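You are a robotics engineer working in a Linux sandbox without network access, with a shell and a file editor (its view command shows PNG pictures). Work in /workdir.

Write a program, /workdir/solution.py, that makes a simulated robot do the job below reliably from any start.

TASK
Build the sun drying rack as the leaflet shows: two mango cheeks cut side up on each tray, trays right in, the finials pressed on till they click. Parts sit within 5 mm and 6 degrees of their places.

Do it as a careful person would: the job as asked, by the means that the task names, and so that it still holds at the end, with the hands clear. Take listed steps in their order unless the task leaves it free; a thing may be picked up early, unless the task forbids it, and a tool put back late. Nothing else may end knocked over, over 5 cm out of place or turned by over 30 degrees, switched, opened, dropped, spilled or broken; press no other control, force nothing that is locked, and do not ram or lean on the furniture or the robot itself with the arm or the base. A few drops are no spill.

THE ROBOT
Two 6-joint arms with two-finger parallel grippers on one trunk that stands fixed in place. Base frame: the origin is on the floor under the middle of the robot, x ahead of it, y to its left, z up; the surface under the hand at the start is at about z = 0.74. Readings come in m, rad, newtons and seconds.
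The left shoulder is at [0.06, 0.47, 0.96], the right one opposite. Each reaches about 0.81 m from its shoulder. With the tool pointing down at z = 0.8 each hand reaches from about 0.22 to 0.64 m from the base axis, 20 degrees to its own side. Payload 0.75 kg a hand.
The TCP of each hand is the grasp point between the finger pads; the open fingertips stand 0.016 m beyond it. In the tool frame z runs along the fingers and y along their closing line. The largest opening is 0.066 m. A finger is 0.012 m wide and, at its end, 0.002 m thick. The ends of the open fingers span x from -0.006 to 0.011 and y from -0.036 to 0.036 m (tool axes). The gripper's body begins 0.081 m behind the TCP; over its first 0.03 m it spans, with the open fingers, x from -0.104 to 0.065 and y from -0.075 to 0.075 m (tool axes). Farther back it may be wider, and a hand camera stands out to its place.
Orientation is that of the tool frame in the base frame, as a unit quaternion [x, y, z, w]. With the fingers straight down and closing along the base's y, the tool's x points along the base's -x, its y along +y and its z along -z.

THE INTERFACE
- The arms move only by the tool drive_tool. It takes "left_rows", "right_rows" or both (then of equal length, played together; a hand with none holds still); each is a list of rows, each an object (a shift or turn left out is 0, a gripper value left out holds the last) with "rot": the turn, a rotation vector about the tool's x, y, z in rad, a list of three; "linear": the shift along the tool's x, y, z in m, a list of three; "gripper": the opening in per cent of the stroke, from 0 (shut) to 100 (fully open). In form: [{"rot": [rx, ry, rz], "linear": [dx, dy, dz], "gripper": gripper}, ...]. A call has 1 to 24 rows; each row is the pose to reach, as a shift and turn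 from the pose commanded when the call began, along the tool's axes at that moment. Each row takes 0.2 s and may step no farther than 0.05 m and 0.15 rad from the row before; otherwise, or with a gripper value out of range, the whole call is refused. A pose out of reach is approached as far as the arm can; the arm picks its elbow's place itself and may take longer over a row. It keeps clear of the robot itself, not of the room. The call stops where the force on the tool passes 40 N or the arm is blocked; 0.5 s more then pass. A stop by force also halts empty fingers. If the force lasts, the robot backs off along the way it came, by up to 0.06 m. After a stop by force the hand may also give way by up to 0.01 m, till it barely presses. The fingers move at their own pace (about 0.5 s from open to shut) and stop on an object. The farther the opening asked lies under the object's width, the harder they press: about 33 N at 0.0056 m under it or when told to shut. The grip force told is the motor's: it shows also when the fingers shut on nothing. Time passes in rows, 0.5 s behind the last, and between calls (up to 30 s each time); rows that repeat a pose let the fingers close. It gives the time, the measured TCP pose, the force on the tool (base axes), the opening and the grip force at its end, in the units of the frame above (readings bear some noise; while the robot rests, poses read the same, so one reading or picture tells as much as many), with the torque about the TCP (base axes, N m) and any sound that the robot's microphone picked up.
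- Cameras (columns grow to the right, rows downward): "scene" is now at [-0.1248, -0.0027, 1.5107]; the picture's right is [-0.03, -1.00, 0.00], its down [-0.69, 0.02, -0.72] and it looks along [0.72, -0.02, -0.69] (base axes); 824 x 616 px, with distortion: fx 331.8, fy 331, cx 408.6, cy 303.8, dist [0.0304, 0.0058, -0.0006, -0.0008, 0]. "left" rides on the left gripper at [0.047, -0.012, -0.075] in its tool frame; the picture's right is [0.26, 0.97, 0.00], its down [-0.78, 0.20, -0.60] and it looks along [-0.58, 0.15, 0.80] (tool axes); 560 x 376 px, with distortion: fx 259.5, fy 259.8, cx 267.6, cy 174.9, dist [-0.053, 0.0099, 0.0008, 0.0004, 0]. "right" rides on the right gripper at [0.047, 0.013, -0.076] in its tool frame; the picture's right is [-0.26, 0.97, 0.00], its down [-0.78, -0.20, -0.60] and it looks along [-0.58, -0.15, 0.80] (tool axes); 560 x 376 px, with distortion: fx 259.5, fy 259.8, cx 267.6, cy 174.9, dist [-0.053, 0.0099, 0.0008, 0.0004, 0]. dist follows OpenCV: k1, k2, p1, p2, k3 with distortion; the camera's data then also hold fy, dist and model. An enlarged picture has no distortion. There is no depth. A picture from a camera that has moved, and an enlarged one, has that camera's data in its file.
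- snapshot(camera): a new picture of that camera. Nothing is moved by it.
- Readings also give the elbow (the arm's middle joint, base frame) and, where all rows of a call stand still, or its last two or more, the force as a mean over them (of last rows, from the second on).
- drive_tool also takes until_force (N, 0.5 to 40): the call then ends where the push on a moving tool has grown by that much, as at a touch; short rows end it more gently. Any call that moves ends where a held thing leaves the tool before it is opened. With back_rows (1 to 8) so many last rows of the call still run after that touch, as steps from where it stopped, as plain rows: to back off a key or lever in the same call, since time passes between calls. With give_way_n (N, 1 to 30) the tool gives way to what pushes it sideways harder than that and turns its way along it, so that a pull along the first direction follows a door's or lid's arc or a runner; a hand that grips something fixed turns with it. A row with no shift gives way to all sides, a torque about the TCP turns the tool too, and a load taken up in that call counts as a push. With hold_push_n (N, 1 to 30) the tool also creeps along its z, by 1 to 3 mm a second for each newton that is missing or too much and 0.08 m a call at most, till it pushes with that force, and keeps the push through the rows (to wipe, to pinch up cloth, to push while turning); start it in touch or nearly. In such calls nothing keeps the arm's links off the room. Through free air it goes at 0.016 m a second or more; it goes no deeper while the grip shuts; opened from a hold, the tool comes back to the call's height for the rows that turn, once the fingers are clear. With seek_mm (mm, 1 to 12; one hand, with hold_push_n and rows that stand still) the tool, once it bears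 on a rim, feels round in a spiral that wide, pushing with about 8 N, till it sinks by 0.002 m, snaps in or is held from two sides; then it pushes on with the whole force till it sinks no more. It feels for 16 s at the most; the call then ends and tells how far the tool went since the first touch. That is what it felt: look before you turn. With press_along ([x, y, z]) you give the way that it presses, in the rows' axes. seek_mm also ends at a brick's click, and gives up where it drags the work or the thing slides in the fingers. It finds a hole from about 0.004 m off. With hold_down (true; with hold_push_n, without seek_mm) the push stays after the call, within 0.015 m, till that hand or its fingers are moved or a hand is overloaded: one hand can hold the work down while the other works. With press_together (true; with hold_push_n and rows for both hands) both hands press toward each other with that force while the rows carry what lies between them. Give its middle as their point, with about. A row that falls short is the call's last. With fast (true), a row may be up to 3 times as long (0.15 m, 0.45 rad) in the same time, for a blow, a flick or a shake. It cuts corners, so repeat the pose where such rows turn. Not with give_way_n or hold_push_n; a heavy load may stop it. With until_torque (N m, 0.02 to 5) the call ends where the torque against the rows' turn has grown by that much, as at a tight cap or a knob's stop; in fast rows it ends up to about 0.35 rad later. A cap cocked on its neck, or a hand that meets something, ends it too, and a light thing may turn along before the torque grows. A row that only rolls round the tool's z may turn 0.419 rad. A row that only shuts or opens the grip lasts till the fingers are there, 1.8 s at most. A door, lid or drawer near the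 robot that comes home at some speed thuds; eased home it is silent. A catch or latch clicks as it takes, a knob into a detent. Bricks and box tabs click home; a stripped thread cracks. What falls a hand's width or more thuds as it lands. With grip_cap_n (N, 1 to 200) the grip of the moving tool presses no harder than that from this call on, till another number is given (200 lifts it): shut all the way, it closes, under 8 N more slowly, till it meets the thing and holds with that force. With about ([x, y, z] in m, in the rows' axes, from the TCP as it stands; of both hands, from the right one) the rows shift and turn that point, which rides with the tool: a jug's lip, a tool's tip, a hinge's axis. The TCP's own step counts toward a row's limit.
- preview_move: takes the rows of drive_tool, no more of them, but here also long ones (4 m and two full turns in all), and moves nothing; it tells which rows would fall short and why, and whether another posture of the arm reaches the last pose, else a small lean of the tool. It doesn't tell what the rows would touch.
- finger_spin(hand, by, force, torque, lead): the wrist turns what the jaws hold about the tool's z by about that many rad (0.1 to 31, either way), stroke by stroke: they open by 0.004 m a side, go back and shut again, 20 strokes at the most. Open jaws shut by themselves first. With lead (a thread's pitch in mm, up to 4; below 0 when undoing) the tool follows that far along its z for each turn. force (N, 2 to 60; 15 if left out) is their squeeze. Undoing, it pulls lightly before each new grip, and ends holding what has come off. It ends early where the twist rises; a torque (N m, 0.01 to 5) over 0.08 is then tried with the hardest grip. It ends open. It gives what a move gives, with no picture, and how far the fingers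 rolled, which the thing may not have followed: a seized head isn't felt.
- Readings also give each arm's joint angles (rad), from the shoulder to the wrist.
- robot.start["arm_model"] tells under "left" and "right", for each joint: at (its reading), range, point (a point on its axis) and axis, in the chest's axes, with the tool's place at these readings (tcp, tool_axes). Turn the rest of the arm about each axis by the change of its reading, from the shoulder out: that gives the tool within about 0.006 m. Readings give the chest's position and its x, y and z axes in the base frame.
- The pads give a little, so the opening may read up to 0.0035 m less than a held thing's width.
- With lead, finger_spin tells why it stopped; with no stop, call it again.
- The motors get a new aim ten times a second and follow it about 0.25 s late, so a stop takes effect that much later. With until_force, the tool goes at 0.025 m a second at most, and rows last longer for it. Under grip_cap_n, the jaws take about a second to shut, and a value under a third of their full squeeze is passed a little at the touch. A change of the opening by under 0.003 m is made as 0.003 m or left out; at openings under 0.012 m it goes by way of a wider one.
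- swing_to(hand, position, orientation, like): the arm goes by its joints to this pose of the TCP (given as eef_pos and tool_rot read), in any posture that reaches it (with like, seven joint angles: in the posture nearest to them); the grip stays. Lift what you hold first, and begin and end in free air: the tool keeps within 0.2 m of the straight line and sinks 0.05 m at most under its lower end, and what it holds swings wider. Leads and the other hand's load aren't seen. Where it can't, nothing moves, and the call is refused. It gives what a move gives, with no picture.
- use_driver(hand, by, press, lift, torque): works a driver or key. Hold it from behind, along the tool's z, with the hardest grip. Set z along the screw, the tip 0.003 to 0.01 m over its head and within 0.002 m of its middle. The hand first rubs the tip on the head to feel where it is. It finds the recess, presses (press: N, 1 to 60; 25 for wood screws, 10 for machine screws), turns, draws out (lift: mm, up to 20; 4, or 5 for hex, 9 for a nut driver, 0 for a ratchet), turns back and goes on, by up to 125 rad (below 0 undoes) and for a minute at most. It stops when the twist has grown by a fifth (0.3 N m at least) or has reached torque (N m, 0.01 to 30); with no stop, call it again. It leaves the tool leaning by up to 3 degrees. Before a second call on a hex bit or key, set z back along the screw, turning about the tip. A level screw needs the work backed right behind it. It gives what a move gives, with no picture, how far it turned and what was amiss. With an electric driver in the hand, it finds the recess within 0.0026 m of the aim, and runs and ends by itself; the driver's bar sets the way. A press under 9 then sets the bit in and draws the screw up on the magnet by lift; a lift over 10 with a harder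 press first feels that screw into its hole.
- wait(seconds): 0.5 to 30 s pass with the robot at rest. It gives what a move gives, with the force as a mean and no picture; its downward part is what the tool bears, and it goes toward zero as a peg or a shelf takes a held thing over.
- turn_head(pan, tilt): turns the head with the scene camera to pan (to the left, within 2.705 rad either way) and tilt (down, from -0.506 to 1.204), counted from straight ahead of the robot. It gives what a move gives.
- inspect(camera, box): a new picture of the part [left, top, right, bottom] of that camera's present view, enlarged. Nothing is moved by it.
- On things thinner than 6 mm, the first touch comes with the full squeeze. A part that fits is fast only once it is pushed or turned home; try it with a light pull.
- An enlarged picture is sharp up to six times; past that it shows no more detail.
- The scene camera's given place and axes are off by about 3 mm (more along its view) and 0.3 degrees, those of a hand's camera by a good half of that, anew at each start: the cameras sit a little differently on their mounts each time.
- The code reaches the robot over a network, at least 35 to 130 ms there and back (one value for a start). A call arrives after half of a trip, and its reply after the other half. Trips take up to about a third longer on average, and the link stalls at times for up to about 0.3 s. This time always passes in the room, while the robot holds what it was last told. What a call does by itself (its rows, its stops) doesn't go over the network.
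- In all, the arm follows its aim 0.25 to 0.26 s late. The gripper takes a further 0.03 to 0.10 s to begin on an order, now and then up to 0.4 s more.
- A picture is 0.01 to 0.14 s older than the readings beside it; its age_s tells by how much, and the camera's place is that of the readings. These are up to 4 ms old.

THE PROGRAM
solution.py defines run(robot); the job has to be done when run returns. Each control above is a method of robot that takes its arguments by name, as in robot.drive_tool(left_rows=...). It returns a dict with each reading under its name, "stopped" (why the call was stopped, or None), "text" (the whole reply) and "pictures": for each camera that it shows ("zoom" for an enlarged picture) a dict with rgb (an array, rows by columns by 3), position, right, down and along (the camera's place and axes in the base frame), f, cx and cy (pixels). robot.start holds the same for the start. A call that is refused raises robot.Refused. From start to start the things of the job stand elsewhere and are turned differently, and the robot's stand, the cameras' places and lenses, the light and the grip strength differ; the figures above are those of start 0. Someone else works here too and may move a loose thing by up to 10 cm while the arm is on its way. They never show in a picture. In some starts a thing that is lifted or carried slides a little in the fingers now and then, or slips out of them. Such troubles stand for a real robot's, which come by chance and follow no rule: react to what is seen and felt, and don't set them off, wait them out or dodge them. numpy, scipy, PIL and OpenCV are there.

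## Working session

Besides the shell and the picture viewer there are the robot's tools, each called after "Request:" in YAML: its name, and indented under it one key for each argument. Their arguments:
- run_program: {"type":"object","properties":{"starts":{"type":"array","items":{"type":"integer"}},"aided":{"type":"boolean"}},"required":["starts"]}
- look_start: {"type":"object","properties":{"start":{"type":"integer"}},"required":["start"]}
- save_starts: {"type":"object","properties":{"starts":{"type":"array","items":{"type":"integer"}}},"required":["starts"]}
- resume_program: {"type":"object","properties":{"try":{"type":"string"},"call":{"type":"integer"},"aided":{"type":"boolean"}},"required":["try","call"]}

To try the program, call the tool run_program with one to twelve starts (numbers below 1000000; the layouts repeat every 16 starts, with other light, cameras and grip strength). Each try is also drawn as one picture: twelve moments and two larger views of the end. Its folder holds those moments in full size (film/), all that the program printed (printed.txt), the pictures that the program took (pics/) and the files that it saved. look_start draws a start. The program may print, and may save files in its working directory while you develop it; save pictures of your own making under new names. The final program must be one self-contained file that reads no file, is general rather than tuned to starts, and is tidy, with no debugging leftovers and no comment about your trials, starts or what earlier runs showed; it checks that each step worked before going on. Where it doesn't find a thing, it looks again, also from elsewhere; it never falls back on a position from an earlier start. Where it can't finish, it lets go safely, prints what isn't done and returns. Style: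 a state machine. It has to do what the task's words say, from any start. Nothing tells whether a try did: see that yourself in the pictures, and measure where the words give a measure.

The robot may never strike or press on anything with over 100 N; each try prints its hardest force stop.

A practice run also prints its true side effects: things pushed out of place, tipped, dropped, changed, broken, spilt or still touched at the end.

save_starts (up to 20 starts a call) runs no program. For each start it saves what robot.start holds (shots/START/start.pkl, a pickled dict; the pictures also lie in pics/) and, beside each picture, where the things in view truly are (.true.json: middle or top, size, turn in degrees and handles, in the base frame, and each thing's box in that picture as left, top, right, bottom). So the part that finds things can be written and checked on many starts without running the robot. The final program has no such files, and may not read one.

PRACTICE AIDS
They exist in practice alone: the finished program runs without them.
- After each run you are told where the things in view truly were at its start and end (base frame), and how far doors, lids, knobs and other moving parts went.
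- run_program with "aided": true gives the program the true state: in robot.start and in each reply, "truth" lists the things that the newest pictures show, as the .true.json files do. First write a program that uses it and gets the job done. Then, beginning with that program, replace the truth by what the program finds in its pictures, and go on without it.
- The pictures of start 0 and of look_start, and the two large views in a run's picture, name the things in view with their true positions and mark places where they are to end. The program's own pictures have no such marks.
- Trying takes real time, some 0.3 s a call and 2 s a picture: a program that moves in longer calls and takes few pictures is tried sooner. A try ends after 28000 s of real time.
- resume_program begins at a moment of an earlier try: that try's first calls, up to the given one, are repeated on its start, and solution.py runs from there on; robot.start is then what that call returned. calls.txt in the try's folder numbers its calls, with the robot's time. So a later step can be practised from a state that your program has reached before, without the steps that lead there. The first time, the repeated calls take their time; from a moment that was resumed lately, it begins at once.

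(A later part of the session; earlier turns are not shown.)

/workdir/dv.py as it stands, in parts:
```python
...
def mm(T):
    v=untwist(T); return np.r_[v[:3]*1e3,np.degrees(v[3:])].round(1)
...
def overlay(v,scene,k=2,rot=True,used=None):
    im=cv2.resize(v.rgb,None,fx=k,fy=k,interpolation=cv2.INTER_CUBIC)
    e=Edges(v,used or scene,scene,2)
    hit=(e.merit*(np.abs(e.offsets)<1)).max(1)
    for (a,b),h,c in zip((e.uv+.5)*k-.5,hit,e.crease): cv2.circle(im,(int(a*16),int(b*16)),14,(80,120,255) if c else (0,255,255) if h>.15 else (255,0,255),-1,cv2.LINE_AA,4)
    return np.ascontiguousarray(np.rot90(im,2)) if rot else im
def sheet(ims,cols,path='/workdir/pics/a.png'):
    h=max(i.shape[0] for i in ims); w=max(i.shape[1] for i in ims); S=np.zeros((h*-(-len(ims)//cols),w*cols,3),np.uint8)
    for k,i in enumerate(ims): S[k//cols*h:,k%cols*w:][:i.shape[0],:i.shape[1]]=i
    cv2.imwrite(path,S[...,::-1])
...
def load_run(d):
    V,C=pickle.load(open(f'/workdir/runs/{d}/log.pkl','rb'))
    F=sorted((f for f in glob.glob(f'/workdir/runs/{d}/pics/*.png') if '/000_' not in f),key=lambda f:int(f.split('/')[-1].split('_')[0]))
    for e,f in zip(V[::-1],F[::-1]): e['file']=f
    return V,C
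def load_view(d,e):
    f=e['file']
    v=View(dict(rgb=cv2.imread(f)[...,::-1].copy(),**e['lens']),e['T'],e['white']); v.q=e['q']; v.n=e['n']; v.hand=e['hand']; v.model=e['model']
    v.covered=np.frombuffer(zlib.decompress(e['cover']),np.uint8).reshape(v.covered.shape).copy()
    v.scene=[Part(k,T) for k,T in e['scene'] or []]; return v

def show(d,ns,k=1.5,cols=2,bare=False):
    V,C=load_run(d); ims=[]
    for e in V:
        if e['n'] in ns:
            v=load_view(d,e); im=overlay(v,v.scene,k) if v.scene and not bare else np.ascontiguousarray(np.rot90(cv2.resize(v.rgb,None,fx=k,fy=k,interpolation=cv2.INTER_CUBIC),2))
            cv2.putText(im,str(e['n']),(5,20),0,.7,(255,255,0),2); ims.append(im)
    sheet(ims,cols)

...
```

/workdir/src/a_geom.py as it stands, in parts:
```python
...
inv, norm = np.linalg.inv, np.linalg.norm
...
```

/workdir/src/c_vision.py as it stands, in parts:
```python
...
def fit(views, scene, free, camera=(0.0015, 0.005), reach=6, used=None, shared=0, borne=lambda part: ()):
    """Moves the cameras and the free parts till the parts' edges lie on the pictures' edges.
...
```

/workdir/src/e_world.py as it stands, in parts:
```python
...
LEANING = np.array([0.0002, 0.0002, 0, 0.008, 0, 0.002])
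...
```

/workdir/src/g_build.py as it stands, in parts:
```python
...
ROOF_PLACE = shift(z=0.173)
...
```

```bash
cd /workdir && cat src/g_build.py src/h_job.py src/z_dev.py src/x5.py; cat dv.py
```

```text
# ---------------------------------------------------------------- the leaflet's steps

# Places in the base's frame, and the cheeks' places in a tray's frame.
LADDER_PLACES = [planar(0, 0.065, 0.010), planar(0, -0.065, 0.010, np.pi)]
TRAY_PLACES = [shift(-0.017, 0, 0.038 + 0.046 * level) for level in range(3)]
ROOF_PLACE = shift(z=0.173)
FINIAL_PLACES = [shift(x, y, 0.182) for x in (0.046, -0.046) for y in (-0.065, 0.065)]
LOADING_PLACE = shift(x=-0.167)
CHEEK_PLACES = [shift(0.0165, y, 0.004) for y in (0.027, -0.027)]
BASE_TOP, PIN_TOP = 0.023, 0.195
# Spreads of a part's pose just after it was let go.
SEATED = np.array([0.0015, 0.0015, 0.003, 0.015, 0.015, 0.01])
ON_LEDGES = np.array([0.004, 0.001, 0.0005, 0.003, 0.003, 0.01])


class Builder(Hands):
    """The single steps of the assembly."""

    def find(self, kind, T, *limits):
        """The part of this kind that lies at T, or None."""
        return next((part for part in self.all(kind) if part.is_at(T, *limits)), None)

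    def nearest(self, kind, T):
        return min(self.loose(kind), key=lambda part: norm(part.at - T[:3, 3]))

    def hover(self, arm, place, offset, distance, *lines):
        """Brings the held part near its place, and the other camera to sight lines (heading, elevation) on it.

        Returns the points that are worth watching."""
        self.carry(arm, self.base.T @ offset @ place)
        points = np.r_[corners(arm.held), corners(arm.held, self.base.T @ place)]
        self.watch(arm, points, [(SIDE[arm.hand] * heading, elevation, distance) for heading, elevation in lines])
        return points

    def enter(self, arm, onto, place, mates, points):
        """Lowers the held part past the place where its mates (pegs or holes) meet those of the part onto."""
        for _ in range(4):
            self.align(arm, onto, shift(z=0.003) @ place, points, 0.0011, shift(*np.mean(mates, 0)))
            self.move_held(arm, onto.T @ shift(z=-0.006) @ place, 0.02, free=False)
            self.watch(arm, points)
            log("  entered", mm(inv(onto.T @ place) @ arm.held.T), arm.reply[arm.hand + "_wrist_force"])
            if (apply(arm.held.T, mates) - apply(onto.T @ place, mates))[:, 2].max() < -0.003:
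                return
            self.lift(arm, 0.010)
        raise Trouble(f"the {arm.held.kind} does not go into its place")

    def leave_at(self, arm, place, points, spread):
        """Lets the held part go, and looks with both cameras whether it is in its place."""
        part = arm.held
        self.release(arm, self.base.T @ place, 0.012)
        count, share = self.locate([self.picture(self.other(arm), points), self.picture(arm)], {part: spread})
        log("  confirm", self.robot.n, part.kind, count, round(share, 2), mm(inv(self.base.T @ place) @ part.T))
        if share < 0.4 or not part.is_at(self.base.T @ place):
            raise Trouble(f"the {part.kind} is not in its place")

    # -- ladders

    def fetch_ladder(self, ladder, goal):
        """Lifts a ladder. One that has to turn round is stood on the mat half way, between the loosened fingers."""
        plan = self.plan(ladder, goal, GRASPS["pin"] + GRASPS["rung"])
        if plan:
            self.pick(plan.arm, ladder, plan.grasp)
            self.lift(plan.arm, 0.028)
            return plan.arm

        def swings(first, second):
            same = first.arm is second.arm and first.grasp.T[:3, 1] @ second.grasp.T[:3, 1] > 0.9
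            return same and first.arm.line(second.there @ first.grasp.T, second.there @ second.grasp.T)

        first, second = self.stopover(ladder, goal, GRASPS["rung"], swings)
        arm = first.arm
        log("turn via", mm(inv(self.base.T) @ first.there), mm(first.grasp.T), mm(second.grasp.T))
        self.pick(arm, ladder, first.grasp)
        self.lift(arm, 0.028)
        self.lower(arm, first.there)
        arm.load = {}
        arm.set_fingers(arm.width + 0.005)
        ladder.T = planar(*ladder.at[:2], MAT_Z, yaw_of(ladder.T))
        arm.slide(ladder.T @ second.grasp.T, 0.07)
        arm.settle(ladder.T @ second.grasp.T, 0.002)
        self.close_on(arm, ladder, second.grasp)
        self.lift(arm, 0.028)
        return arm

    def stand_ladder(self, place):
        goal = self.base.T @ place
        arm = self.holder() or self.fetch_ladder(self.nearest("ladder", goal), goal)
        lines = ((15, 20), (70, 20)) if place[1, 3] * SIDE[arm.hand] < 0 else ((0, 30), (32, 18))
        points = self.hover(arm, place, shift(z=0.024), 0.28, *lines)
        self.enter(arm, self.base, shift(z=BASE_TOP - place[2, 3]) @ place, [-0.046 * EX, 0.046 * EX], points)
        self.move_held(arm, self.base.T @ shift(z=-0.001) @ place, 0.02, free=False)
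        self.leave_at(arm, place, points, SEATED)

    # -- trays and cheeks

    def in_the_way(self):
        """The small parts that lie on the loading place."""
        area = Part("tray", self.base.T @ LOADING_PLACE)
        found = []
        for part in self.loose("cheek") + self.loose("finial"):
            balls = placed(inv(area.T) @ part.T, part.shape.balls) * [1, 1, 0, 0]
            if area.shape.distance(balls[:, :3], balls[:, 3], 1) < 0.010:
                found.append(part)
        return found, area

    def bring_tray(self, tray):
        place = self.base.T @ LOADING_PLACE
        self.set_on_mat(self.fetch(tray, place), place)

    def slide_in(self, tray, place):
        """Takes the tray by its knob and slides it along the ledges till its front bar meets the posts."""
        if not self.plan(tray, self.base.T @ place):
            self.bring_tray(tray)
        arm = self.fetch(tray, self.base.T @ place)
        points = self.hover(arm, place, shift(-0.127, 0, 0.003), 0.26, (40, 40), (80, 15))
        self.align(arm, self.base, place @ shift(-0.115, 0, 0.003), points, 0.0016, shift(x=0.065))
        for x, z in ((-0.075, 0.003), (-0.012, 0.002), (0, 0.0005), (0.0005, 0)):
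            self.move_held(arm, self.base.T @ place @ shift(x, 0, z), 0.04, free=False)
            self.watch(arm, points)
            depth = apply(inv(self.base.T @ place), tray.at)[0]
            log("  in", x, mm(inv(self.base.T @ place) @ tray.T), arm.reply[arm.hand + "_wrist_force"])
            if depth < x - 0.008:
                raise Trouble("the tray sticks")
            if depth > -0.0015:
                break
        self.leave_at(arm, place, points, ON_LEDGES)

    def draw_out(self, tray):
        """Draws the tray out of the rack and sets it on the loading place."""
        place = self.base.T @ LOADING_PLACE
        plan = self.plan(tray, place)
        if not plan:
            raise Trouble("the tray's knob is out of reach")
        self.check_bare(self.other(plan.arm), tray, place)
        self.pick(plan.arm, tray, plan.grasp)
        plan.arm.origin = place
        self.move_held(plan.arm, tray.T @ shift(-0.004, 0, 0.003), 0.03, free=False)
        self.withdraw(plan.arm)
        self.put_down(plan.arm, place)

    def withdraw(self, arm):
        """Takes the hand clear: with a tray that is between the ladders to the front, else upwards."""
        x, y, z = apply(inv(self.base.T), (arm.held or self.base).at)
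        if arm.held in self.all("tray") and x > -0.135 and abs(y) < 0.02 and z > BASE_TOP:
            self.move_held(arm, self.base.T @ shift(-0.177, 0, z + 0.001), 0.05, free=False)
        else:
            arm.slide(shift(z=0.03) @ arm.tool(), free=False)

    def lay_cheek(self, tray, place, cheek):
        self.put_down(self.fetch(cheek, tray.T @ place), tray.T @ place, tray)

    # -- roof and finials

    def ladder_at(self, side):
        """The ladder on the left (side > 0) or on the right, and the base's frame counted from it."""
        place = LADDER_PLACES[int(side < 0)]
        return self.find("ladder", self.base.T @ place), inv(place)

    def lay_roof(self):
        """The ladders may lean, so the roof is tipped and threaded onto the pins of one, then of the other."""
        arm = self.fetch(self.all("roof")[0], self.base.T @ ROOF_PLACE)
        first = SIDE[arm.hand]
        points = self.hover(arm, ROOF_PLACE, shift(z=0.036), 0.25, (65, 30), (20, 12))
        for side in (first, -first):
            ladder, frame = self.ladder_at(side)
            tipped = shift(0, 0.065 * side, PIN_TOP) @ pose(rx(rad(4) * -first)) @ shift(y=-0.065 * side)
            self.enter(arm, ladder, frame @ tipped, [(x, 0.065 * side, 0) for x in (-0.046, 0.046)], points)
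        self.move_held(arm, self.base.T @ shift(z=0.008) @ ROOF_PLACE, 0.02, free=False)
        self.move_held(arm, self.base.T @ ROOF_PLACE, 0.02, free=False)
        self.leave_at(arm, ROOF_PLACE, points, SEATED)

    def press_finial(self, place):
        side = np.sign(place[1, 3])
        finial = max(self.loose("finial"), key=lambda part: side * part.at[1])
        arm = self.fetch(finial, self.base.T @ place)
        points = self.hover(arm, place, shift(z=0.024), 0.20, (75, 15), (10, 15))
        ladder, frame = self.ladder_at(side)
        checkpoint(self, "finial")
        self.enter(arm, ladder, frame @ shift(z=PIN_TOP - place[2, 3]) @ place, [0 * EZ], points)
        self.move_held(arm, ladder.T @ frame @ place, 0.02, free=False)
        self.watch(arm, points)
        log("  down", mm(inv(ladder.T @ frame @ place) @ finial.T), arm.reply[arm.hand + "_wrist_force"])
        seat = arm.goal
        for force in (10, 20, 27):
            arm.press(finial.at, np.linspace(0, force, 6))
            log("  pressed", force, mm(inv(ladder.T @ frame @ place) @ finial.T), arm.reply[arm.hand + "_wrist_force"], arm.reply["text"].split("\n")[-2:])
            clicked = "click" in arm.reply["text"]
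            arm.follow(np.linspace(arm.goal, seat, 4), free=False)
            self.watch(arm, points)
            log("  eased", mm(inv(ladder.T @ frame @ place) @ finial.T), arm.reply[arm.hand + "_wrist_force"])
            if clicked:
                break
        self.leave_at(arm, place, points, SEATED)
# ---------------------------------------------------------------- the state machine


class Job(Builder):
    """Each state does one step and the next is chosen from what the cameras last showed."""

    def __init__(self, robot):
        super().__init__(robot)
        self.last_seen = None
        self.fitted = set()

    def next_state(self):
        if not self.base:
            return self.survey,
        if self.holder() and self.holder().held.kind != "ladder":
            return self.put_back, self.holder()
        if self.missing():
            return self.search,
        for place in LADDER_PLACES:
            if not self.find("ladder", self.base.T @ place):
                return self.stand_ladder, place
        for level, place in enumerate(TRAY_PLACES):
            tray = self.find("tray", self.base.T @ place, 0.02, 15)
            if not tray or self.empty_places(tray) or not tray.is_at(self.base.T @ place):
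                return self.tray_state(level, place, tray)
        if not self.find("roof", self.base.T @ ROOF_PLACE):
            return self.lay_roof,
        for place in FINIAL_PLACES:
            if not self.find("finial", self.base.T @ place):
                return self.press_finial, place
        return None,

    def tray_state(self, level, place, racked):
        """A tray is fitted first, then drawn out to where the fingers have room for its cheeks, and slid in again."""
        blocking, area = self.in_the_way()
        if blocking:
            return self.move_aside, blocking, [area]
        if racked:
            self.fitted.add(level)
            return self.draw_out, racked
        tray = self.nearest("tray", area.T)
        if level not in self.fitted or not self.empty_places(tray):
            return self.slide_in, tray, place
        if not tray.is_at(area.T, 0.012, 8):
            return self.bring_tray, tray
        astray = [cheek for cheek in self.riders(tray) if not any(cheek.is_at(T) for T in tray.T @ CHEEK_PLACES)]
        empty = self.empty_places(tray)
        if len(astray) > 1 or astray and not empty:
            return self.move_aside, astray, [area]
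        cheek = astray[0] if astray else self.nearest("cheek", tray.T @ empty[0])
        return self.lay_cheek, tray, min(empty, key=lambda place: norm(apply(tray.T, place[:3, 3]) - cheek.at)), cheek

    def empty_places(self, tray):
        return [place for place in CHEEK_PLACES if not self.find("cheek", tray.T @ place)]

    def search(self):
        near, self.last_seen = self.last_seen, None
        self.look_again(near)
        if self.missing():
            raise Trouble(f"a {self.missing()[0]} was not found")

    def put_back(self, arm):
        self.put_down(arm, arm.origin)

    def recover(self, trouble):
        """Forgets the parts that are lost and takes the hands clear of what they may touch."""
        if trouble.lost:
            self.last_seen = np.mean([part.at for part in trouble.lost], 0)
        for arm in (self.left, self.right):
            if arm.held or self.gap(arm.balls()) < 0.02:
                self.withdraw(arm)
        self.parts = [part for part in self.parts if part not in trouble.lost]

    def run(self):
        state = self.survey,
        for _ in range(120):
            if state[0] != self.recover:
                state = self.next_state()
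            if not state[0]:
                return
            checkpoint(self, state[0].__name__)
            try:
                state[0](*state[1:])
                state = None,
            except Trouble as trouble:
                log("TROUBLE", self.robot.n, trouble); print("trouble", self.robot.n, state[0].__name__, trouble)
                self.troubles = getattr(self, "troubles", 0) + 1
                if self.troubles > 8:
                    raise
                if state[0] == self.recover:
                    trouble.lost += state[1].lost
                state = self.recover, trouble
# ---- development only
import pickle, time, zlib, base64, io, traceback
LOG, VIEWS, T0 = open("log.txt", "w"), [], time.time()
np.set_printoptions(precision=3, suppress=True, linewidth=200)
def log(*a):
    print(*a, file=LOG, flush=True)
def mm(T):
    v = untwist(T); return f"[{' '.join(f'{x*1e3:.1f}' for x in v[:3])} | {' '.join(f'{x:.1f}' for x in np.degrees(v[3:]))}]"
class Tap:
    def __init__(s, robot, first=0):
        s.robot, s.start, s.n, s.calls = robot, robot.start, first, []
    def __getattr__(s, name):
        def call(**kw):
            r = getattr(s.robot, name)(**kw); s.n += 1
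            s.calls.append((s.n, name, kw, {k: v for k, v in r.items() if k != "pictures"}))
            extra = [x for x in r["text"].split("\n") if not x.startswith(("left_", "right_", "chest", "head", "t:")) and "joints allow" not in x]
            if extra and name == "drive_tool": log("   #", s.n, r.get("t"), extra)
            return r
        return call
_picture = World.picture
def picture(self, arm, around=None):
    v = _picture(self, arm, around); v.n = self.robot.n; v.model = v.T; v.scene = None; VIEWS.append(v); return v
World.picture = picture
_fit = fit
def fit(views, scene, free, *a, **k):
    r = _fit(views, scene, free, *a, **k)
    for v in views: v.scene = [(p.kind, p.T.copy()) for p in scene]
    return r
def dump(tap):
    out = [dict(n=v.n, hand=v.arm.hand, q=v.q, T=v.T, model=v.model, white=v.white, scene=v.scene, cover=zlib.compress(v.covered.tobytes()),
                lens=dict(f=v.focal[0], fy=v.focal[1], cx=v.centre[0] + .5, cy=v.centre[1] + .5, dist=v.distortion)) for v in VIEWS]
    pickle.dump((out, tap.calls), open("log.pkl", "wb"))

def checkpoint(w, name):
    robots = [(o, o.robot) for o in (w, w.left, w.right)]
    tap = w.robot
    for o, _ in robots: o.robot = None
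    class P(pickle.Pickler):
        def persistent_id(s, o):
            if isinstance(o, Shape): return ("shape", [k for k in SHAPES if SHAPES[k] is o][0])
            if isinstance(o, type) and o.__name__ in globals() and globals()[o.__name__] is o: return ("class", o.__name__)
    b = io.BytesIO(); P(b).dump(w)
    for o, r in robots: o.robot = r
    open(f"ck_{tap.n:04d}_{name}.pkl", "wb").write(b.getvalue()); log("== checkpoint", tap.n, name, "t", w.right.reply["t"], round(time.time() - T0))
def restore(robot, data, n):
    class U(pickle.Unpickler):
        def persistent_load(s, k): return SHAPES[k[1]] if k[0] == "shape" else globals()[k[1]]
    w = U(io.BytesIO(zlib.decompress(base64.b64decode(data)))).load(); tap = Tap(robot, n)
    for o in (w, w.left, w.right): o.robot = tap
    return w
RESUME = None
def run(robot):
    w = restore(robot, *RESUME) if RESUME else Job(Tap(robot)); tap = w.robot
    if type(w) is not Job:
        w.__class__ = Job; w.last_seen = None; w.fitted = set()
        for p in w.parts: p.symmetry = SYMMETRY.get(p.kind, 1)
    w.troubles = 0
    try:
        w.run()
    except Exception as e:
        print("ended by", repr(e)); log(traceback.format_exc())
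    dump(tap)
import pickle,json,sys,time,glob
for f in ('a_geom','b_parts','c_vision','d_arm','e_world','f_skills','g_build','h_job'): exec(open(f'/workdir/src/{f}.py').read())
np.set_printoptions(precision=3,suppress=True,linewidth=170)
log=print; checkpoint=lambda *a:None
def mm(T):
    v=untwist(T); return np.r_[v[:3]*1e3,np.degrees(v[3:])].round(1)
def campose(p):
    U,_,V=np.linalg.svd(np.c_[p['right'],p['down'],p['along']]); return pose(U@V,p['position'])
def overlay(v,scene,k=2,rot=True,used=None):
    im=cv2.resize(v.rgb,None,fx=k,fy=k,interpolation=cv2.INTER_CUBIC)
    e=Edges(v,used or scene,scene,2)
    hit=(e.merit*(np.abs(e.offsets)<1)).max(1)
    for (a,b),h,c in zip((e.uv+.5)*k-.5,hit,e.crease): cv2.circle(im,(int(a*16),int(b*16)),14,(80,120,255) if c else (0,255,255) if h>.15 else (255,0,255),-1,cv2.LINE_AA,4)
    return np.ascontiguousarray(np.rot90(im,2)) if rot else im
def sheet(ims,cols,path='/workdir/pics/a.png'):
    h=max(i.shape[0] for i in ims); w=max(i.shape[1] for i in ims); S=np.zeros((h*-(-len(ims)//cols),w*cols,3),np.uint8)
    for k,i in enumerate(ims): S[k//cols*h:,k%cols*w:][:i.shape[0],:i.shape[1]]=i
    cv2.imwrite(path,S[...,::-1])
def true_scene(st):
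    th=json.load(open(f'/workdir/shots/{st%16}/pics/000_scene.true.json'))['things']
    a=sorted([t['centre'] for t in th if t['name']=='ladder side'],key=lambda c:-c[1])[0]
    b=(a[0]-.005,a[1]+.140); sc=[Part('base',planar(*b,MAT_Z)),Part('mat',planar(*b,MAT_Z))]
    for y in(.005,-.060): sc+=[Part('ladder',planar(a[0],a[1]+y,.75)),Part('holder',planar(a[0],a[1]+y,MAT_Z))]
    for t in th:
        n=t['name'].split()[-1]
        if n!='side': sc.append(Part(n,planar(*t['centre'][:2],MAT_Z,rad(t['yaw']+90))))
    return sc

import zlib,os
def load_run(d):
    V,C=pickle.load(open(f'/workdir/runs/{d}/log.pkl','rb'))
    F=sorted((f for f in glob.glob(f'/workdir/runs/{d}/pics/*.png') if '/000_' not in f),key=lambda f:int(f.split('/')[-1].split('_')[0]))
    for e,f in zip(V[::-1],F[::-1]): e['file']=f
    return V,C
def load_view(d,e):
    f=e['file']
    v=View(dict(rgb=cv2.imread(f)[...,::-1].copy(),**e['lens']),e['T'],e['white']); v.q=e['q']; v.n=e['n']; v.hand=e['hand']; v.model=e['model']
    v.covered=np.frombuffer(zlib.decompress(e['cover']),np.uint8).reshape(v.covered.shape).copy()
    v.scene=[Part(k,T) for k,T in e['scene'] or []]; return v

def show(d,ns,k=1.5,cols=2,bare=False):
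    V,C=load_run(d); ims=[]
    for e in V:
        if e['n'] in ns:
            v=load_view(d,e); im=overlay(v,v.scene,k) if v.scene and not bare else np.ascontiguousarray(np.rot90(cv2.resize(v.rgb,None,fx=k,fy=k,interpolation=cv2.INTER_CUBIC),2))
            cv2.putText(im,str(e['n']),(5,20),0,.7,(255,255,0),2); ims.append(im)
    sheet(ims,cols)

def edgefit(d,kind,ns=None,reach=3):
    "mean displacement (mm) of each straight edge of a kind over a run's views"
    V,C=load_run(d); rows={}
    for e in V:
        if not e['scene'] or (ns and e['n'] not in ns): continue
        v=load_view(d,e)
        for p in v.scene:
            if p.kind!=kind: continue
            E=Edges(v,[p],v.scene,reach)
            if not len(E.uv): continue
            L=apply(inv(p.T),E.points); sl=E.slope@p.T[:3,:3]
            idx=norm(L[:,None]-p.shape.points[None],axis=2).argmin(1)
            for i,s,o,m in zip(idx,sl,E.offsets[:,0],E.merit[:,0]):
                t=p.shape.tangent[i]; ax=np.abs(t).argmax()
                if abs(t[ax])<.999 or m<.08: continue
                P=(p.shape.points[i]+p.shape.rounding[i]*(p.shape.face1[i]+p.shape.face2[i]))*1000; P[ax]=np.nan
                rows.setdefault(str(P.round(1)),[]).append(np.r_[s/1000,o])
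    for k,r in sorted(rows.items()):
        r=np.array(r)
        if len(r)<25: continue
        w=np.ones(len(r))
        for _ in range(6):
            H=r[:,:3].T@(r[:,:3]*w[:,None])+np.eye(3)*.5; x=np.linalg.solve(H,r[:,:3].T@(r[:,3]*w)); res=r[:,3]-r[:,:3]@x; w=1/(1+(res/.5)**2)
        print(k,len(r),x.round(1),'+-',np.sqrt(np.diag(np.linalg.inv(H))).round(1),'res',np.median(np.abs(res)).round(2))
```

```bash
cd /workdir && ls runs/018_start12 | head -50; awk '/checkpoint 644/,0' runs/018_start12/log.txt | cut -c1-260 | head -120; cat t19.py; cat ed.py
```

```text
calls.txt
ck_0483_slide_in.pkl
ck_0492_recover.pkl
ck_0493_search.pkl
ck_0503_bring_tray.pkl
ck_0522_move_aside.pkl
ck_0538_lay_cheek.pkl
ck_0557_lay_cheek.pkl
ck_0573_slide_in.pkl
ck_0623_lay_roof.pkl
ck_0632_recover.pkl
ck_0633_search.pkl
ck_0644_lay_roof.pkl
ck_0752_recover.pkl
film
film.png
log.pkl
log.txt
pics
printed.txt
solution.py
== checkpoint 644 lay_roof t 924.6 228
pick roof right grasp [-6.9 0.0 29.4 | 0.0 130.0 0.0]
   fits [(70, np.float64(0.84)), (70, np.float64(0.84))]
  recheck 646 roof 70 0.84 [-0.7 -0.9 0.0 | 0.0 -0.0 -0.0]
  at grasp [-1.7 -0.1 0.9 | -0.0 -0.1 -0.2]
  closed 0.0472 23.8 [-1.6 0.0 1.4 | -0.1 -0.1 -0.2]
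   fits [(211, np.float64(0.73)), (197, np.float64(0.77))]
  measure 658 211 0.73 moved [-0.4 0.0 0.3 | 0.1 -0.2 -0.3] base [0.1 1.2 0.0 | 0.0 0.0 -0.4]
   fits [(109, np.float64(0.69)), (108, np.float64(0.69))]
  measure 664 109 0.69 moved [0.0 0.1 0.5 | 0.0 0.1 0.1]
  align [-0.5 0.1 -0.3 | -0.0 0.3 -0.1] ['[-0.8 65.1 10.1 | 0.2 -0.2 0.2]', '[0.2 -65.0 10.3 | 0.5 -0.3 -179.9]']
   fits [(110, np.float64(0.71)), (110, np.float64(0.75))]
  measure 667 110 0.71 moved [0.7 0.1 1.3 | 0.2 -1.2 -0.0]
  entered [1.1 -0.3 0.2 | 0.4 -1.5 -0.1] [13.4, 17.5, 1.0]
   fits [(113, np.float64(0.71)), (111, np.float64(0.69))]
  measure 674 113 0.71 moved [0.6 -0.1 1.0 | -0.1 -1.0 -0.1]
  align [0.1 0.2 1.0 | -0.1 -0.9 -0.0] ['[-0.8 65.1 10.1 | 0.2 -0.2 0.2]', '[0.2 -65.0 10.3 | 0.5 -0.3 -180.0]']
   fits [(118, np.float64(0.7)), (121, np.float64(0.7))]
  measure 677 118 0.7 moved [-0.1 -0.0 -0.4 | 0.0 0.2 0.0]
  entered [0.5 -0.8 -2.6 | -0.1 -0.1 -0.0] [2.1, 1.0, 2.4]
   fits [(115, np.float64(0.7)), (115, np.float64(0.69))]
  measure 681 115 0.7 moved [0.3 -0.1 0.7 | -0.0 -0.6 -0.1]
  align [0.2 -0.3 0.4 | -0.2 -0.6 0.1] ['[-0.8 65.1 10.1 | 0.1 -0.2 0.2]', '[0.3 -65.0 10.3 | -0.5 0.3 180.0]']
   fits [(116, np.float64(0.68)), (118, np.float64(0.7))]
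  measure 684 116 0.68 moved [-0.2 -0.1 0.0 | 0.0 0.0 0.0]
  entered [0.2 -0.1 -1.4 | 0.3 -0.2 -0.0] [-0.9, -2.2, 2.2]
   fits [(112, np.float64(0.69)), (114, np.float64(0.7))]
  measure 691 112 0.69 moved [0.4 -0.0 0.2 | -0.0 -0.6 -0.1]
  align [0.5 0.6 0.8 | -0.3 -0.4 -0.1] ['[-0.8 65.1 10.1 | 0.1 -0.2 0.2]', '[0.3 -65.0 10.3 | -0.5 0.3 180.0]']
   fits [(113, np.float64(0.7)), (113, np.float64(0.71))]
  measure 697 113 0.7 moved [0.2 -0.0 0.7 | -0.0 -0.4 -0.0]
  align [-0.1 -0.8 2.0 | 0.3 -0.5 0.1] ['[-0.8 65.2 10.1 | 0.2 -0.2 0.1]', '[0.3 -64.9 10.3 | -0.5 0.6 179.9]']
   fits [(114, np.float64(0.69)), (114, np.float64(0.7))]
  measure 702 114 0.69 moved [-0.1 -0.1 -0.2 | 0.0 0.0 0.0]
  align [0.2 -0.6 -0.3 | -0.1 -0.1 -0.0] ['[-0.8 65.2 10.1 | 0.2 -0.2 0.1]', '[0.3 -64.9 10.3 | -0.5 0.7 179.9]']
   fits [(118, np.float64(0.71)), (119, np.float64(0.7))]
  measure 705 118 0.71 moved [-0.5 -0.0 -0.5 | 0.1 0.5 -0.0]
  entered [0.0 -0.7 -4.2 | 0.5 0.2 -0.1] [16.3, 17.9, 0.2]
   fits [(119, np.float64(0.69)), (119, np.float64(0.69))]
  measure 711 119 0.69 moved [0.2 -0.0 -0.4 | -0.1 0.0 -0.1]
  align [0.1 -0.2 1.4 | 0.1 -0.1 -0.1] ['[-0.8 65.3 10.1 | 0.2 -0.2 0.1]', '[0.3 -64.9 10.3 | -0.5 0.2 179.9]']
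   fits [(117, np.float64(0.73)), (117, np.float64(0.74))]
  measure 717 117 0.73 moved [0.2 0.1 -0.0 | 0.0 0.0 -0.0]
  align [0.5 -0.7 -0.2 | 0.3 -0.1 -0.4] ['[-0.8 65.3 10.1 | 0.2 -0.2 0.1]', '[0.3 -64.9 10.3 | -0.5 -0.1 179.9]']
   fits [(117, np.float64(0.72)), (119, np.float64(0.71))]
  measure 720 117 0.72 moved [0.1 0.0 -0.4 | 0.1 -0.3 -0.0]
  align [0.1 -0.5 -0.2 | 0.1 -0.3 -0.1] ['[-0.8 65.4 10.1 | 0.2 -0.2 0.2]', '[0.4 -64.9 10.3 | -0.5 -0.1 179.9]']
   fits [(70, np.float64(0.73)), (70, np.float64(0.72))]
  measure 723 70 0.73 moved [0.4 0.1 -0.1 | 0.2 -0.9 -0.0]
  entered [0.7 -0.3 -2.4 | 0.3 -1.1 -0.2] [4.2, 4.0, 3.8]
   fits [(117, np.float64(0.73)), (117, np.float64(0.74))]
  measure 730 117 0.73 moved [0.2 0.1 0.5 | 0.1 -0.3 -0.0]
  align [0.4 1.4 0.8 | 0.5 -0.5 0.3] ['[-0.8 65.4 10.1 | 0.0 -0.2 0.0]', '[0.4 -64.8 10.3 | -0.5 1.4 180.0]']
   fits [(117, np.float64(0.73)), (118, np.float64(0.73))]
  measure 736 117 0.73 moved [0.0 -0.0 0.0 | 0.0 -0.1 -0.0]
  align [0.2 -0.5 0.7 | -0.3 -0.0 -0.1] ['[-0.7 65.4 10.1 | -0.0 -0.2 -0.0]', '[0.4 -64.8 10.3 | -0.5 1.0 180.0]']
   fits [(117, np.float64(0.76)), (116, np.float64(0.74))]
  measure 739 117 0.76 moved [-0.1 0.0 -0.5 | 0.1 0.1 -0.0]
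  entered [0.3 0.5 1.6 | 0.9 -0.6 -0.0] [16.3, 17.0, 3.4]
   fits [(114, np.float64(0.73)), (114, np.float64(0.71))]
  measure 743 114 0.73 moved [0.2 -0.0 0.6 | -0.0 -0.4 -0.1]
  align [0.3 -0.0 0.1 | 0.1 -0.2 -0.0] ['[-0.7 65.5 10.1 | -0.1 -0.2 -0.1]', '[0.5 -64.8 10.3 | -0.5 1.1 180.0]']
   fits [(68, np.float64(0.68)), (68, np.float64(0.68))]
  measure 746 68 0.68 moved [-0.2 -0.0 -0.1 | 0.0 -0.0 -0.0]
  entered [0.5 -0.5 -4.6 | 0.3 -0.3 -0.1] [17.3, 18.6, 0.8]
   fits [(126, np.float64(0.46)), (183, np.float64(0.65))]
  confirm 752 roof 183 0.65 [0.2 1.6 4.3 | -0.0 -3.3 -0.0]
TROUBLE 752 the roof is not in its place
== checkpoint 752 recover t 1023.6 432
TROUBLE 752 the right arm can't reach
== checkpoint 752 recover t 1023.6 432
TROUBLE 752 the right arm can't reach
== checkpoint 752 recover t 1023.6 432
TROUBLE 752 the right arm can't reach
== checkpoint 752 recover t 1023.6 432
TROUBLE 752 the right arm can't reach
== checkpoint 752 recover t 1023.6 432
TROUBLE 752 the right arm can't reach
== checkpoint 752 recover t 1023.6 432
TROUBLE 752 the right arm can't reach
Traceback (most recent call last):
  File "solution.py", line 1837, in run
    w.run()
    ~~~~~^^
  File "solution.py", line 1768, in run
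    state[0](*state[1:])
    ~~~~~~~~^^^^^^^^^^^^
  File "solution.py", line 1756, in recover
    self.withdraw(arm)
    ~~~~~~~~~~~~~^^^^^
  File "solution.py", line 1639, in withdraw
    arm.slide(shift(z=0.03) @ arm.tool(), free=False)
    ~~~~~~~~~^^^^^^^^^^^^^^^^^^^^^^^^^^^^^^^^^^^^^^^^
  File "solution.py", line 751, in slide
    raise Trouble(f"the {self.hand} arm can't reach")
<run_path>.Trouble: the right arm can't reach

from dv import *
d='018_start12'; V,C=load_run(d); V={e['n']:e for e in V}
v=load_view(d,V[654]); sc=v.scene; base=[p for p in sc if p.kind=='base'][0]; roof=[p for p in sc if p.kind=='roof'][0]; lad=[p for p in sc if p.kind=='ladder']
print('fit vs model',mm(inv(v.model)@v.T),'focal',v.focal)
T0=[b.T for b in sc]
for reaches,cam in (((5,),(.0015,.005)),((18,5),(.0015,.005)),((18,9,5),(.003,.01)),((30,12,5),(.003,.01)),((12,5,5),(.003,.01))):
    for b,T in zip(sc,T0): b.T=T
    v.T=v.model; t=time.time()
    for r in reaches: s=fit([v],sc,{roof:np.array([.003,.003,.003,.03,.06,.03]),**{l:LEANING for l in lad}},cam,reach=r)
    print(reaches,mm(inv(v.model)@v.T),'roof',mm(inv(base.T)@roof.T),[(p.kind[0],c,round(float(x),2)) for p,(c,x) in s.items() if c>10],round(time.time()-t,2))
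sheet([overlay(v,sc,2)],1)
def sub(f,a,b):
    f='/workdir/src/'+f; s=open(f).read(); assert s.count(a)==1,(f,s.count(a),a); open(f,'w').write(s.replace(a,b))
def cut(f,a,z,b):
    "replace from marker a up to (not including) marker z"
    f='/workdir/src/'+f; s=open(f).read(); assert s.count(a)==1,(f,s.count(a),a); i=s.index(a); j=s.index(z,i+1) if z else len(s); open(f,'w').write(s[:i]+b+s[j:])
```

```bash
cd /workdir && python3 -c "
from dv import *
V,C=load_run('018_start12'); print([(e['n'],e['hand']) for e in V if e['n']>640])
show('018_start12',[654,657,658,751,752],k=1.6,cols=2)
"
```

```text
[(642, 'right'), (644, 'right'), (646, 'right'), (654, 'left'), (657, 'left'), (658, 'right'), (663, 'left'), (664, 'right'), (666, 'left'), (667, 'right'), (673, 'left'), (674, 'right'), (676, 'left'), (677, 'right'), (680, 'left'), (681, 'right'), (683, 'left'), (684, 'right'), (690, 'left'), (691, 'right'), (696, 'left'), (697, 'right'), (701, 'left'), (702, 'right'), (704, 'left'), (705, 'right'), (710, 'left'), (711, 'right'), (716, 'left'), (717, 'right'), (719, 'left'), (720, 'right'), (722, 'left'), (723, 'right'), (729, 'left'), (730, 'right'), (735, 'left'), (736, 'right'), (738, 'left'), (739, 'right'), (742, 'left'), (743, 'right'), (745, 'left'), (746, 'right'), (751, 'left'), (752, 'right')]
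```

View /workdir/pics/a.png

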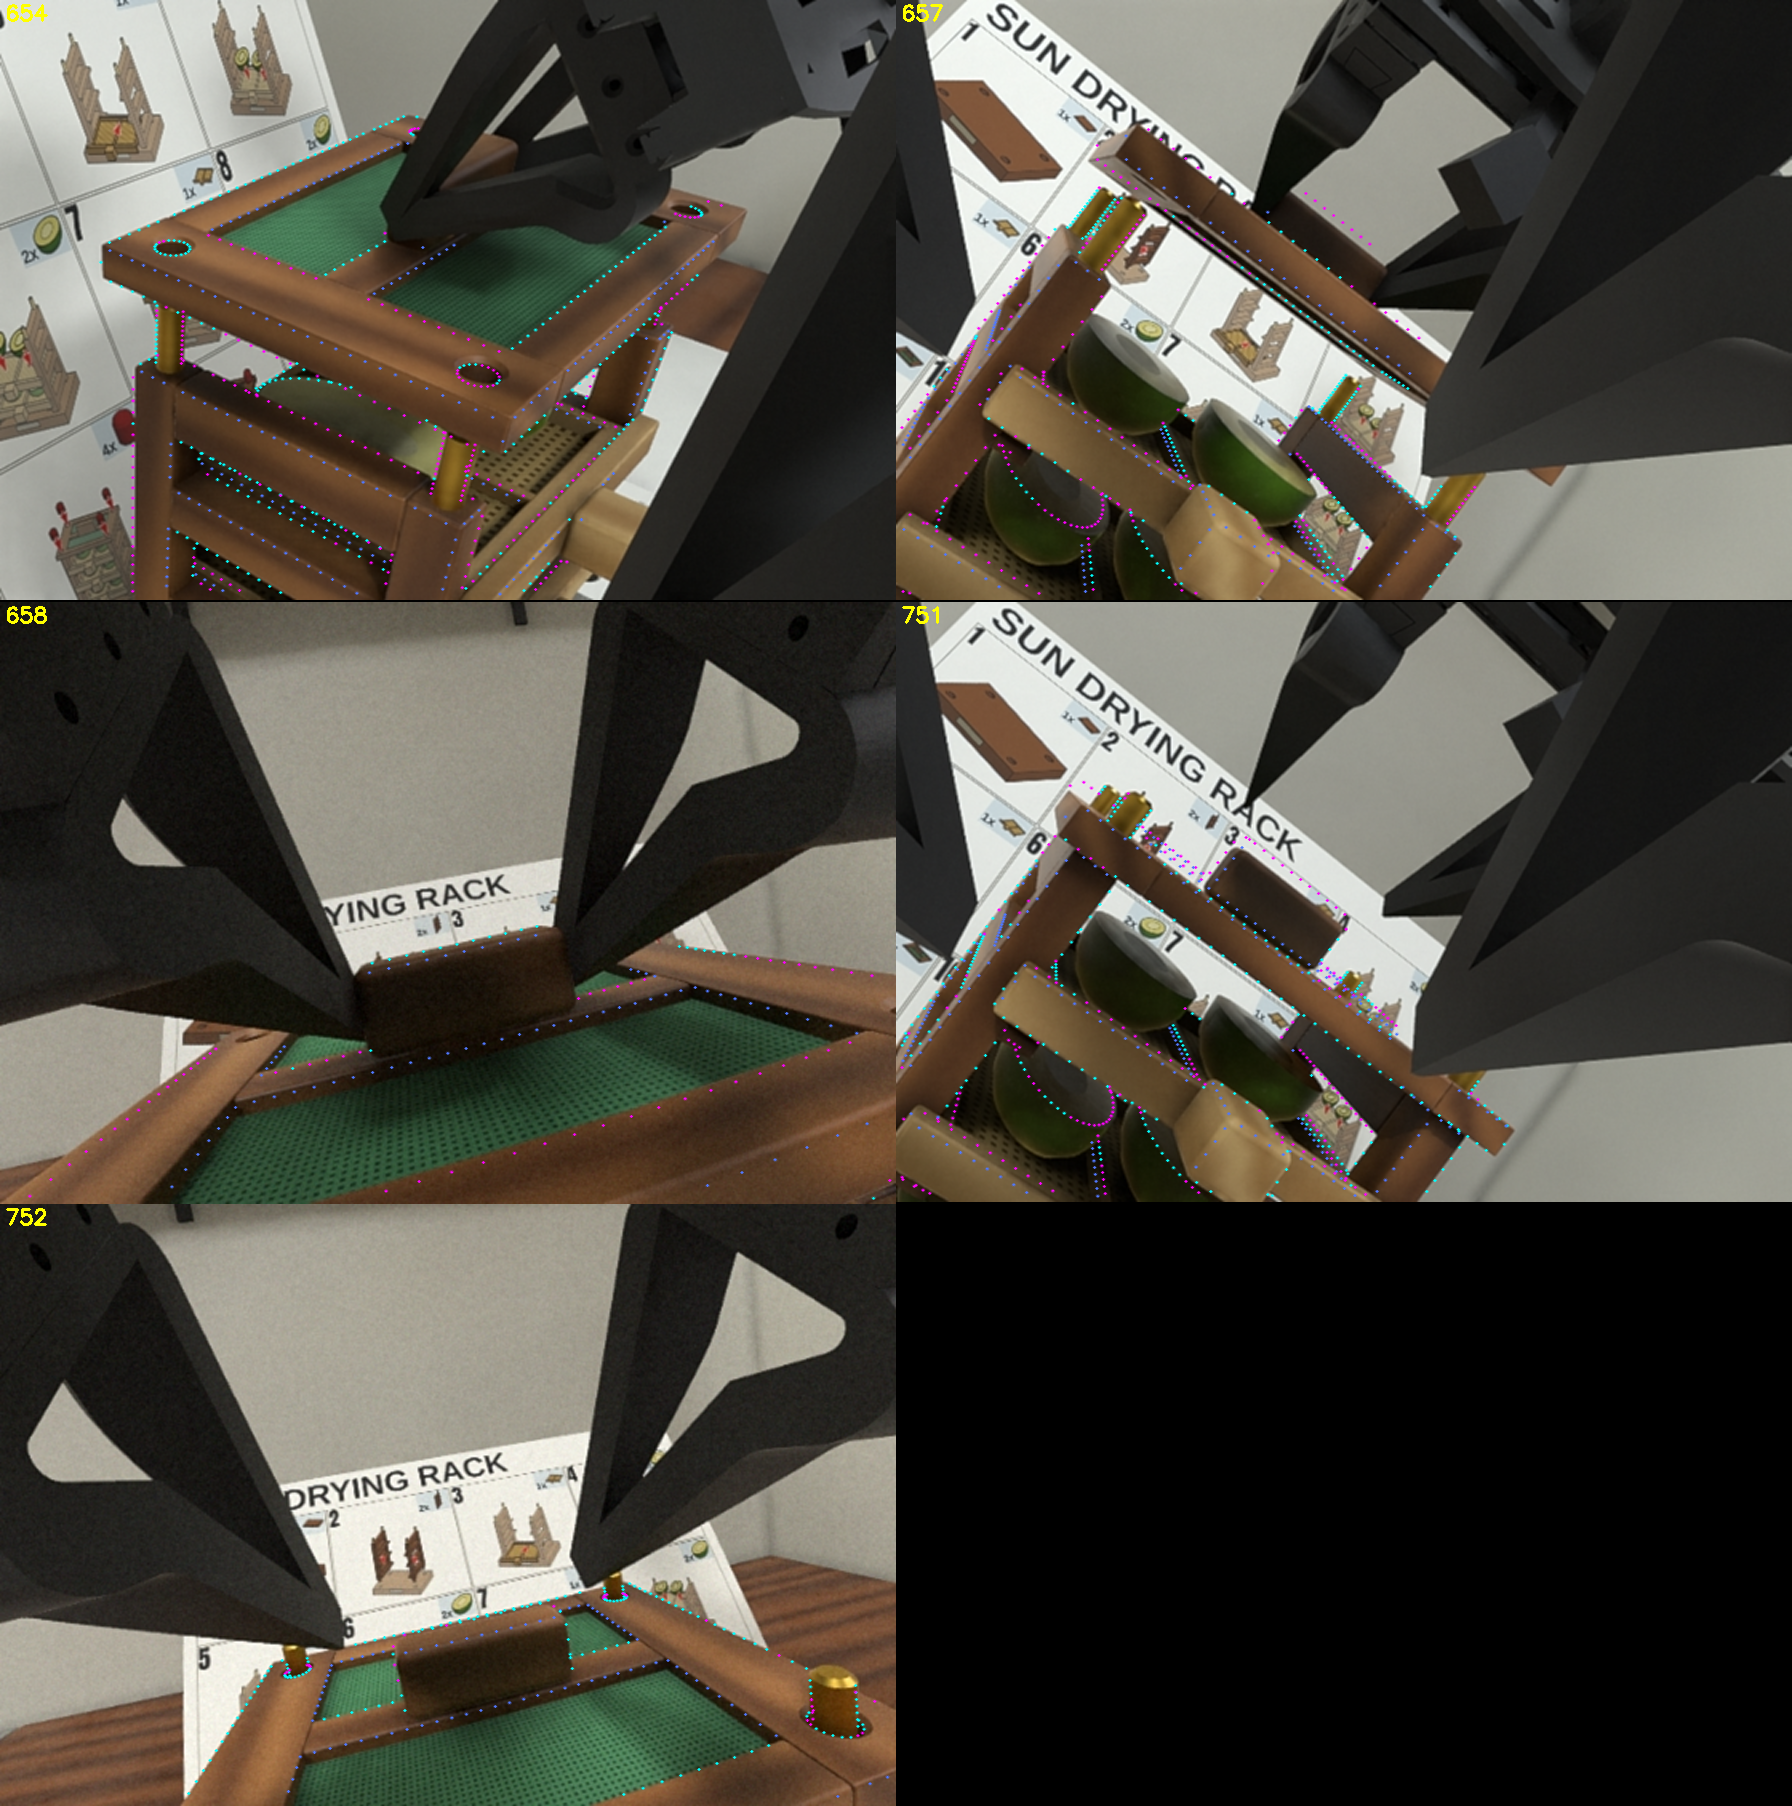

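```bash
cd /workdir && cat > t20.py <<'E'
from dv import *
d='018_start12'; V,C=load_run(d); V={e['n']:e for e in V}
ims=[]
for n in (654,657,663,751,752):
    v=load_view(d,V[n]); sc=v.scene; base=[p for p in sc if p.kind=='base'][0]; roof=[p for p in sc if p.kind=='roof'][0]; lad=[p for p in sc if p.kind=='ladder']
    print(n,'joint: cam',mm(inv(v.model)@v.T),'roof',mm(inv(base.T)@roof.T), 'eye',mm(inv(base.T)@v.T)[:3])
    if n>750: roof.T=base.T@ROOF_PLACE
    v.T=v.model
    for r in (18,9,5): s=fit([v],sc,{roof:np.array([.003,.003,.003,.03,.06,.03]) if n<750 else np.array([.001,.001,.001,.003,.003,.01]),**{l:LEANING for l in lad}},(.003,.01),reach=r)
    print('   alone',mm(inv(v.model)@v.T),'roof',mm(inv(base.T)@roof.T),[(p.kind[0],c,round(float(x),2)) for p,(c,x) in s.items() if c>10])
    ims.append(overlay(v,sc,1.6))
sheet([ims[i] for i in (0,1,3,4)],2)
E
python3 t20.py
```

```text
654 joint: cam [-1.8 -0.7 -0.5 -0.2  0.1  0.3] roof [ -2.   -0.6 202.3  -0.9  -0.5   0.3] eye [-126.1  255.9  323.3]
   alone [-2.6 -2.3  0.6 -0.4  0.3  0.4] roof [ -2.1  -0.8 202.   -0.9  -0.4   0.3] [('l', 148, 0.92), ('l', 15, 0.83), ('t', 23, 0.88), ('c', 20, 0.69), ('r', 100, 0.9)]
657 joint: cam [-0.4  1.   2.1 -0.2 -0.2 -0.1] roof [ -2.   -0.6 202.3  -0.9  -0.5   0.3] eye [-246.3   86.6  187.8]
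   alone [ 1.4  0.8  2.1 -0.5 -0.5  0. ] roof [  4.4  -4.1 203.2  -0.5  -1.4  -0.6] [('l', 96, 0.89), ('l', 99, 0.87), ('t', 35, 0.61), ('r', 54, 0.67)]
663 joint: cam [ 0.2 -0.3  0.8 -0.1 -0.1  0. ] roof [ -1.4   0.6 202.4   3.8  -0.1   0.1] eye [-245.1   87.3  187.4]
   alone [ 0.6 -0.5  0.7 -0.2 -0.2  0.1] roof [  0.3  -0.8 205.1   4.2  -2.5  -2.8] [('l', 90, 0.85), ('l', 102, 0.87), ('t', 39, 0.66), ('r', 68, 0.72)]
751 joint: cam [ 0.8  0.6  0.1  0.1  0.1 -0.3] roof [  0.2   1.6 177.3  -0.   -3.3  -0. ] eye [-241.4   88.8  184.8]
   alone [ 1.8  0.1 -1.  -0.1 -0.2 -0.4] roof [  0.2   0.7 173.5  -0.1   0.1   0.3] [('l', 77, 0.82), ('l', 41, 0.86), ('t', 40, 0.45), ('r', 58, 0.91)]
752 joint: cam [ 1.2 -0.7 -1.4 -0.3  0.3 -0.2] roof [  0.2   1.6 177.3  -0.   -3.3  -0. ] eye [-113.3   14.9  245.8]
   alone [-0.3  1.5  2.4  2.7  0.4 -0.7] roof [  0.3   0.4 172.9   0.   -0.3   0.6] [('l', 28, 0.94), ('r', 79, 0.95)]
```

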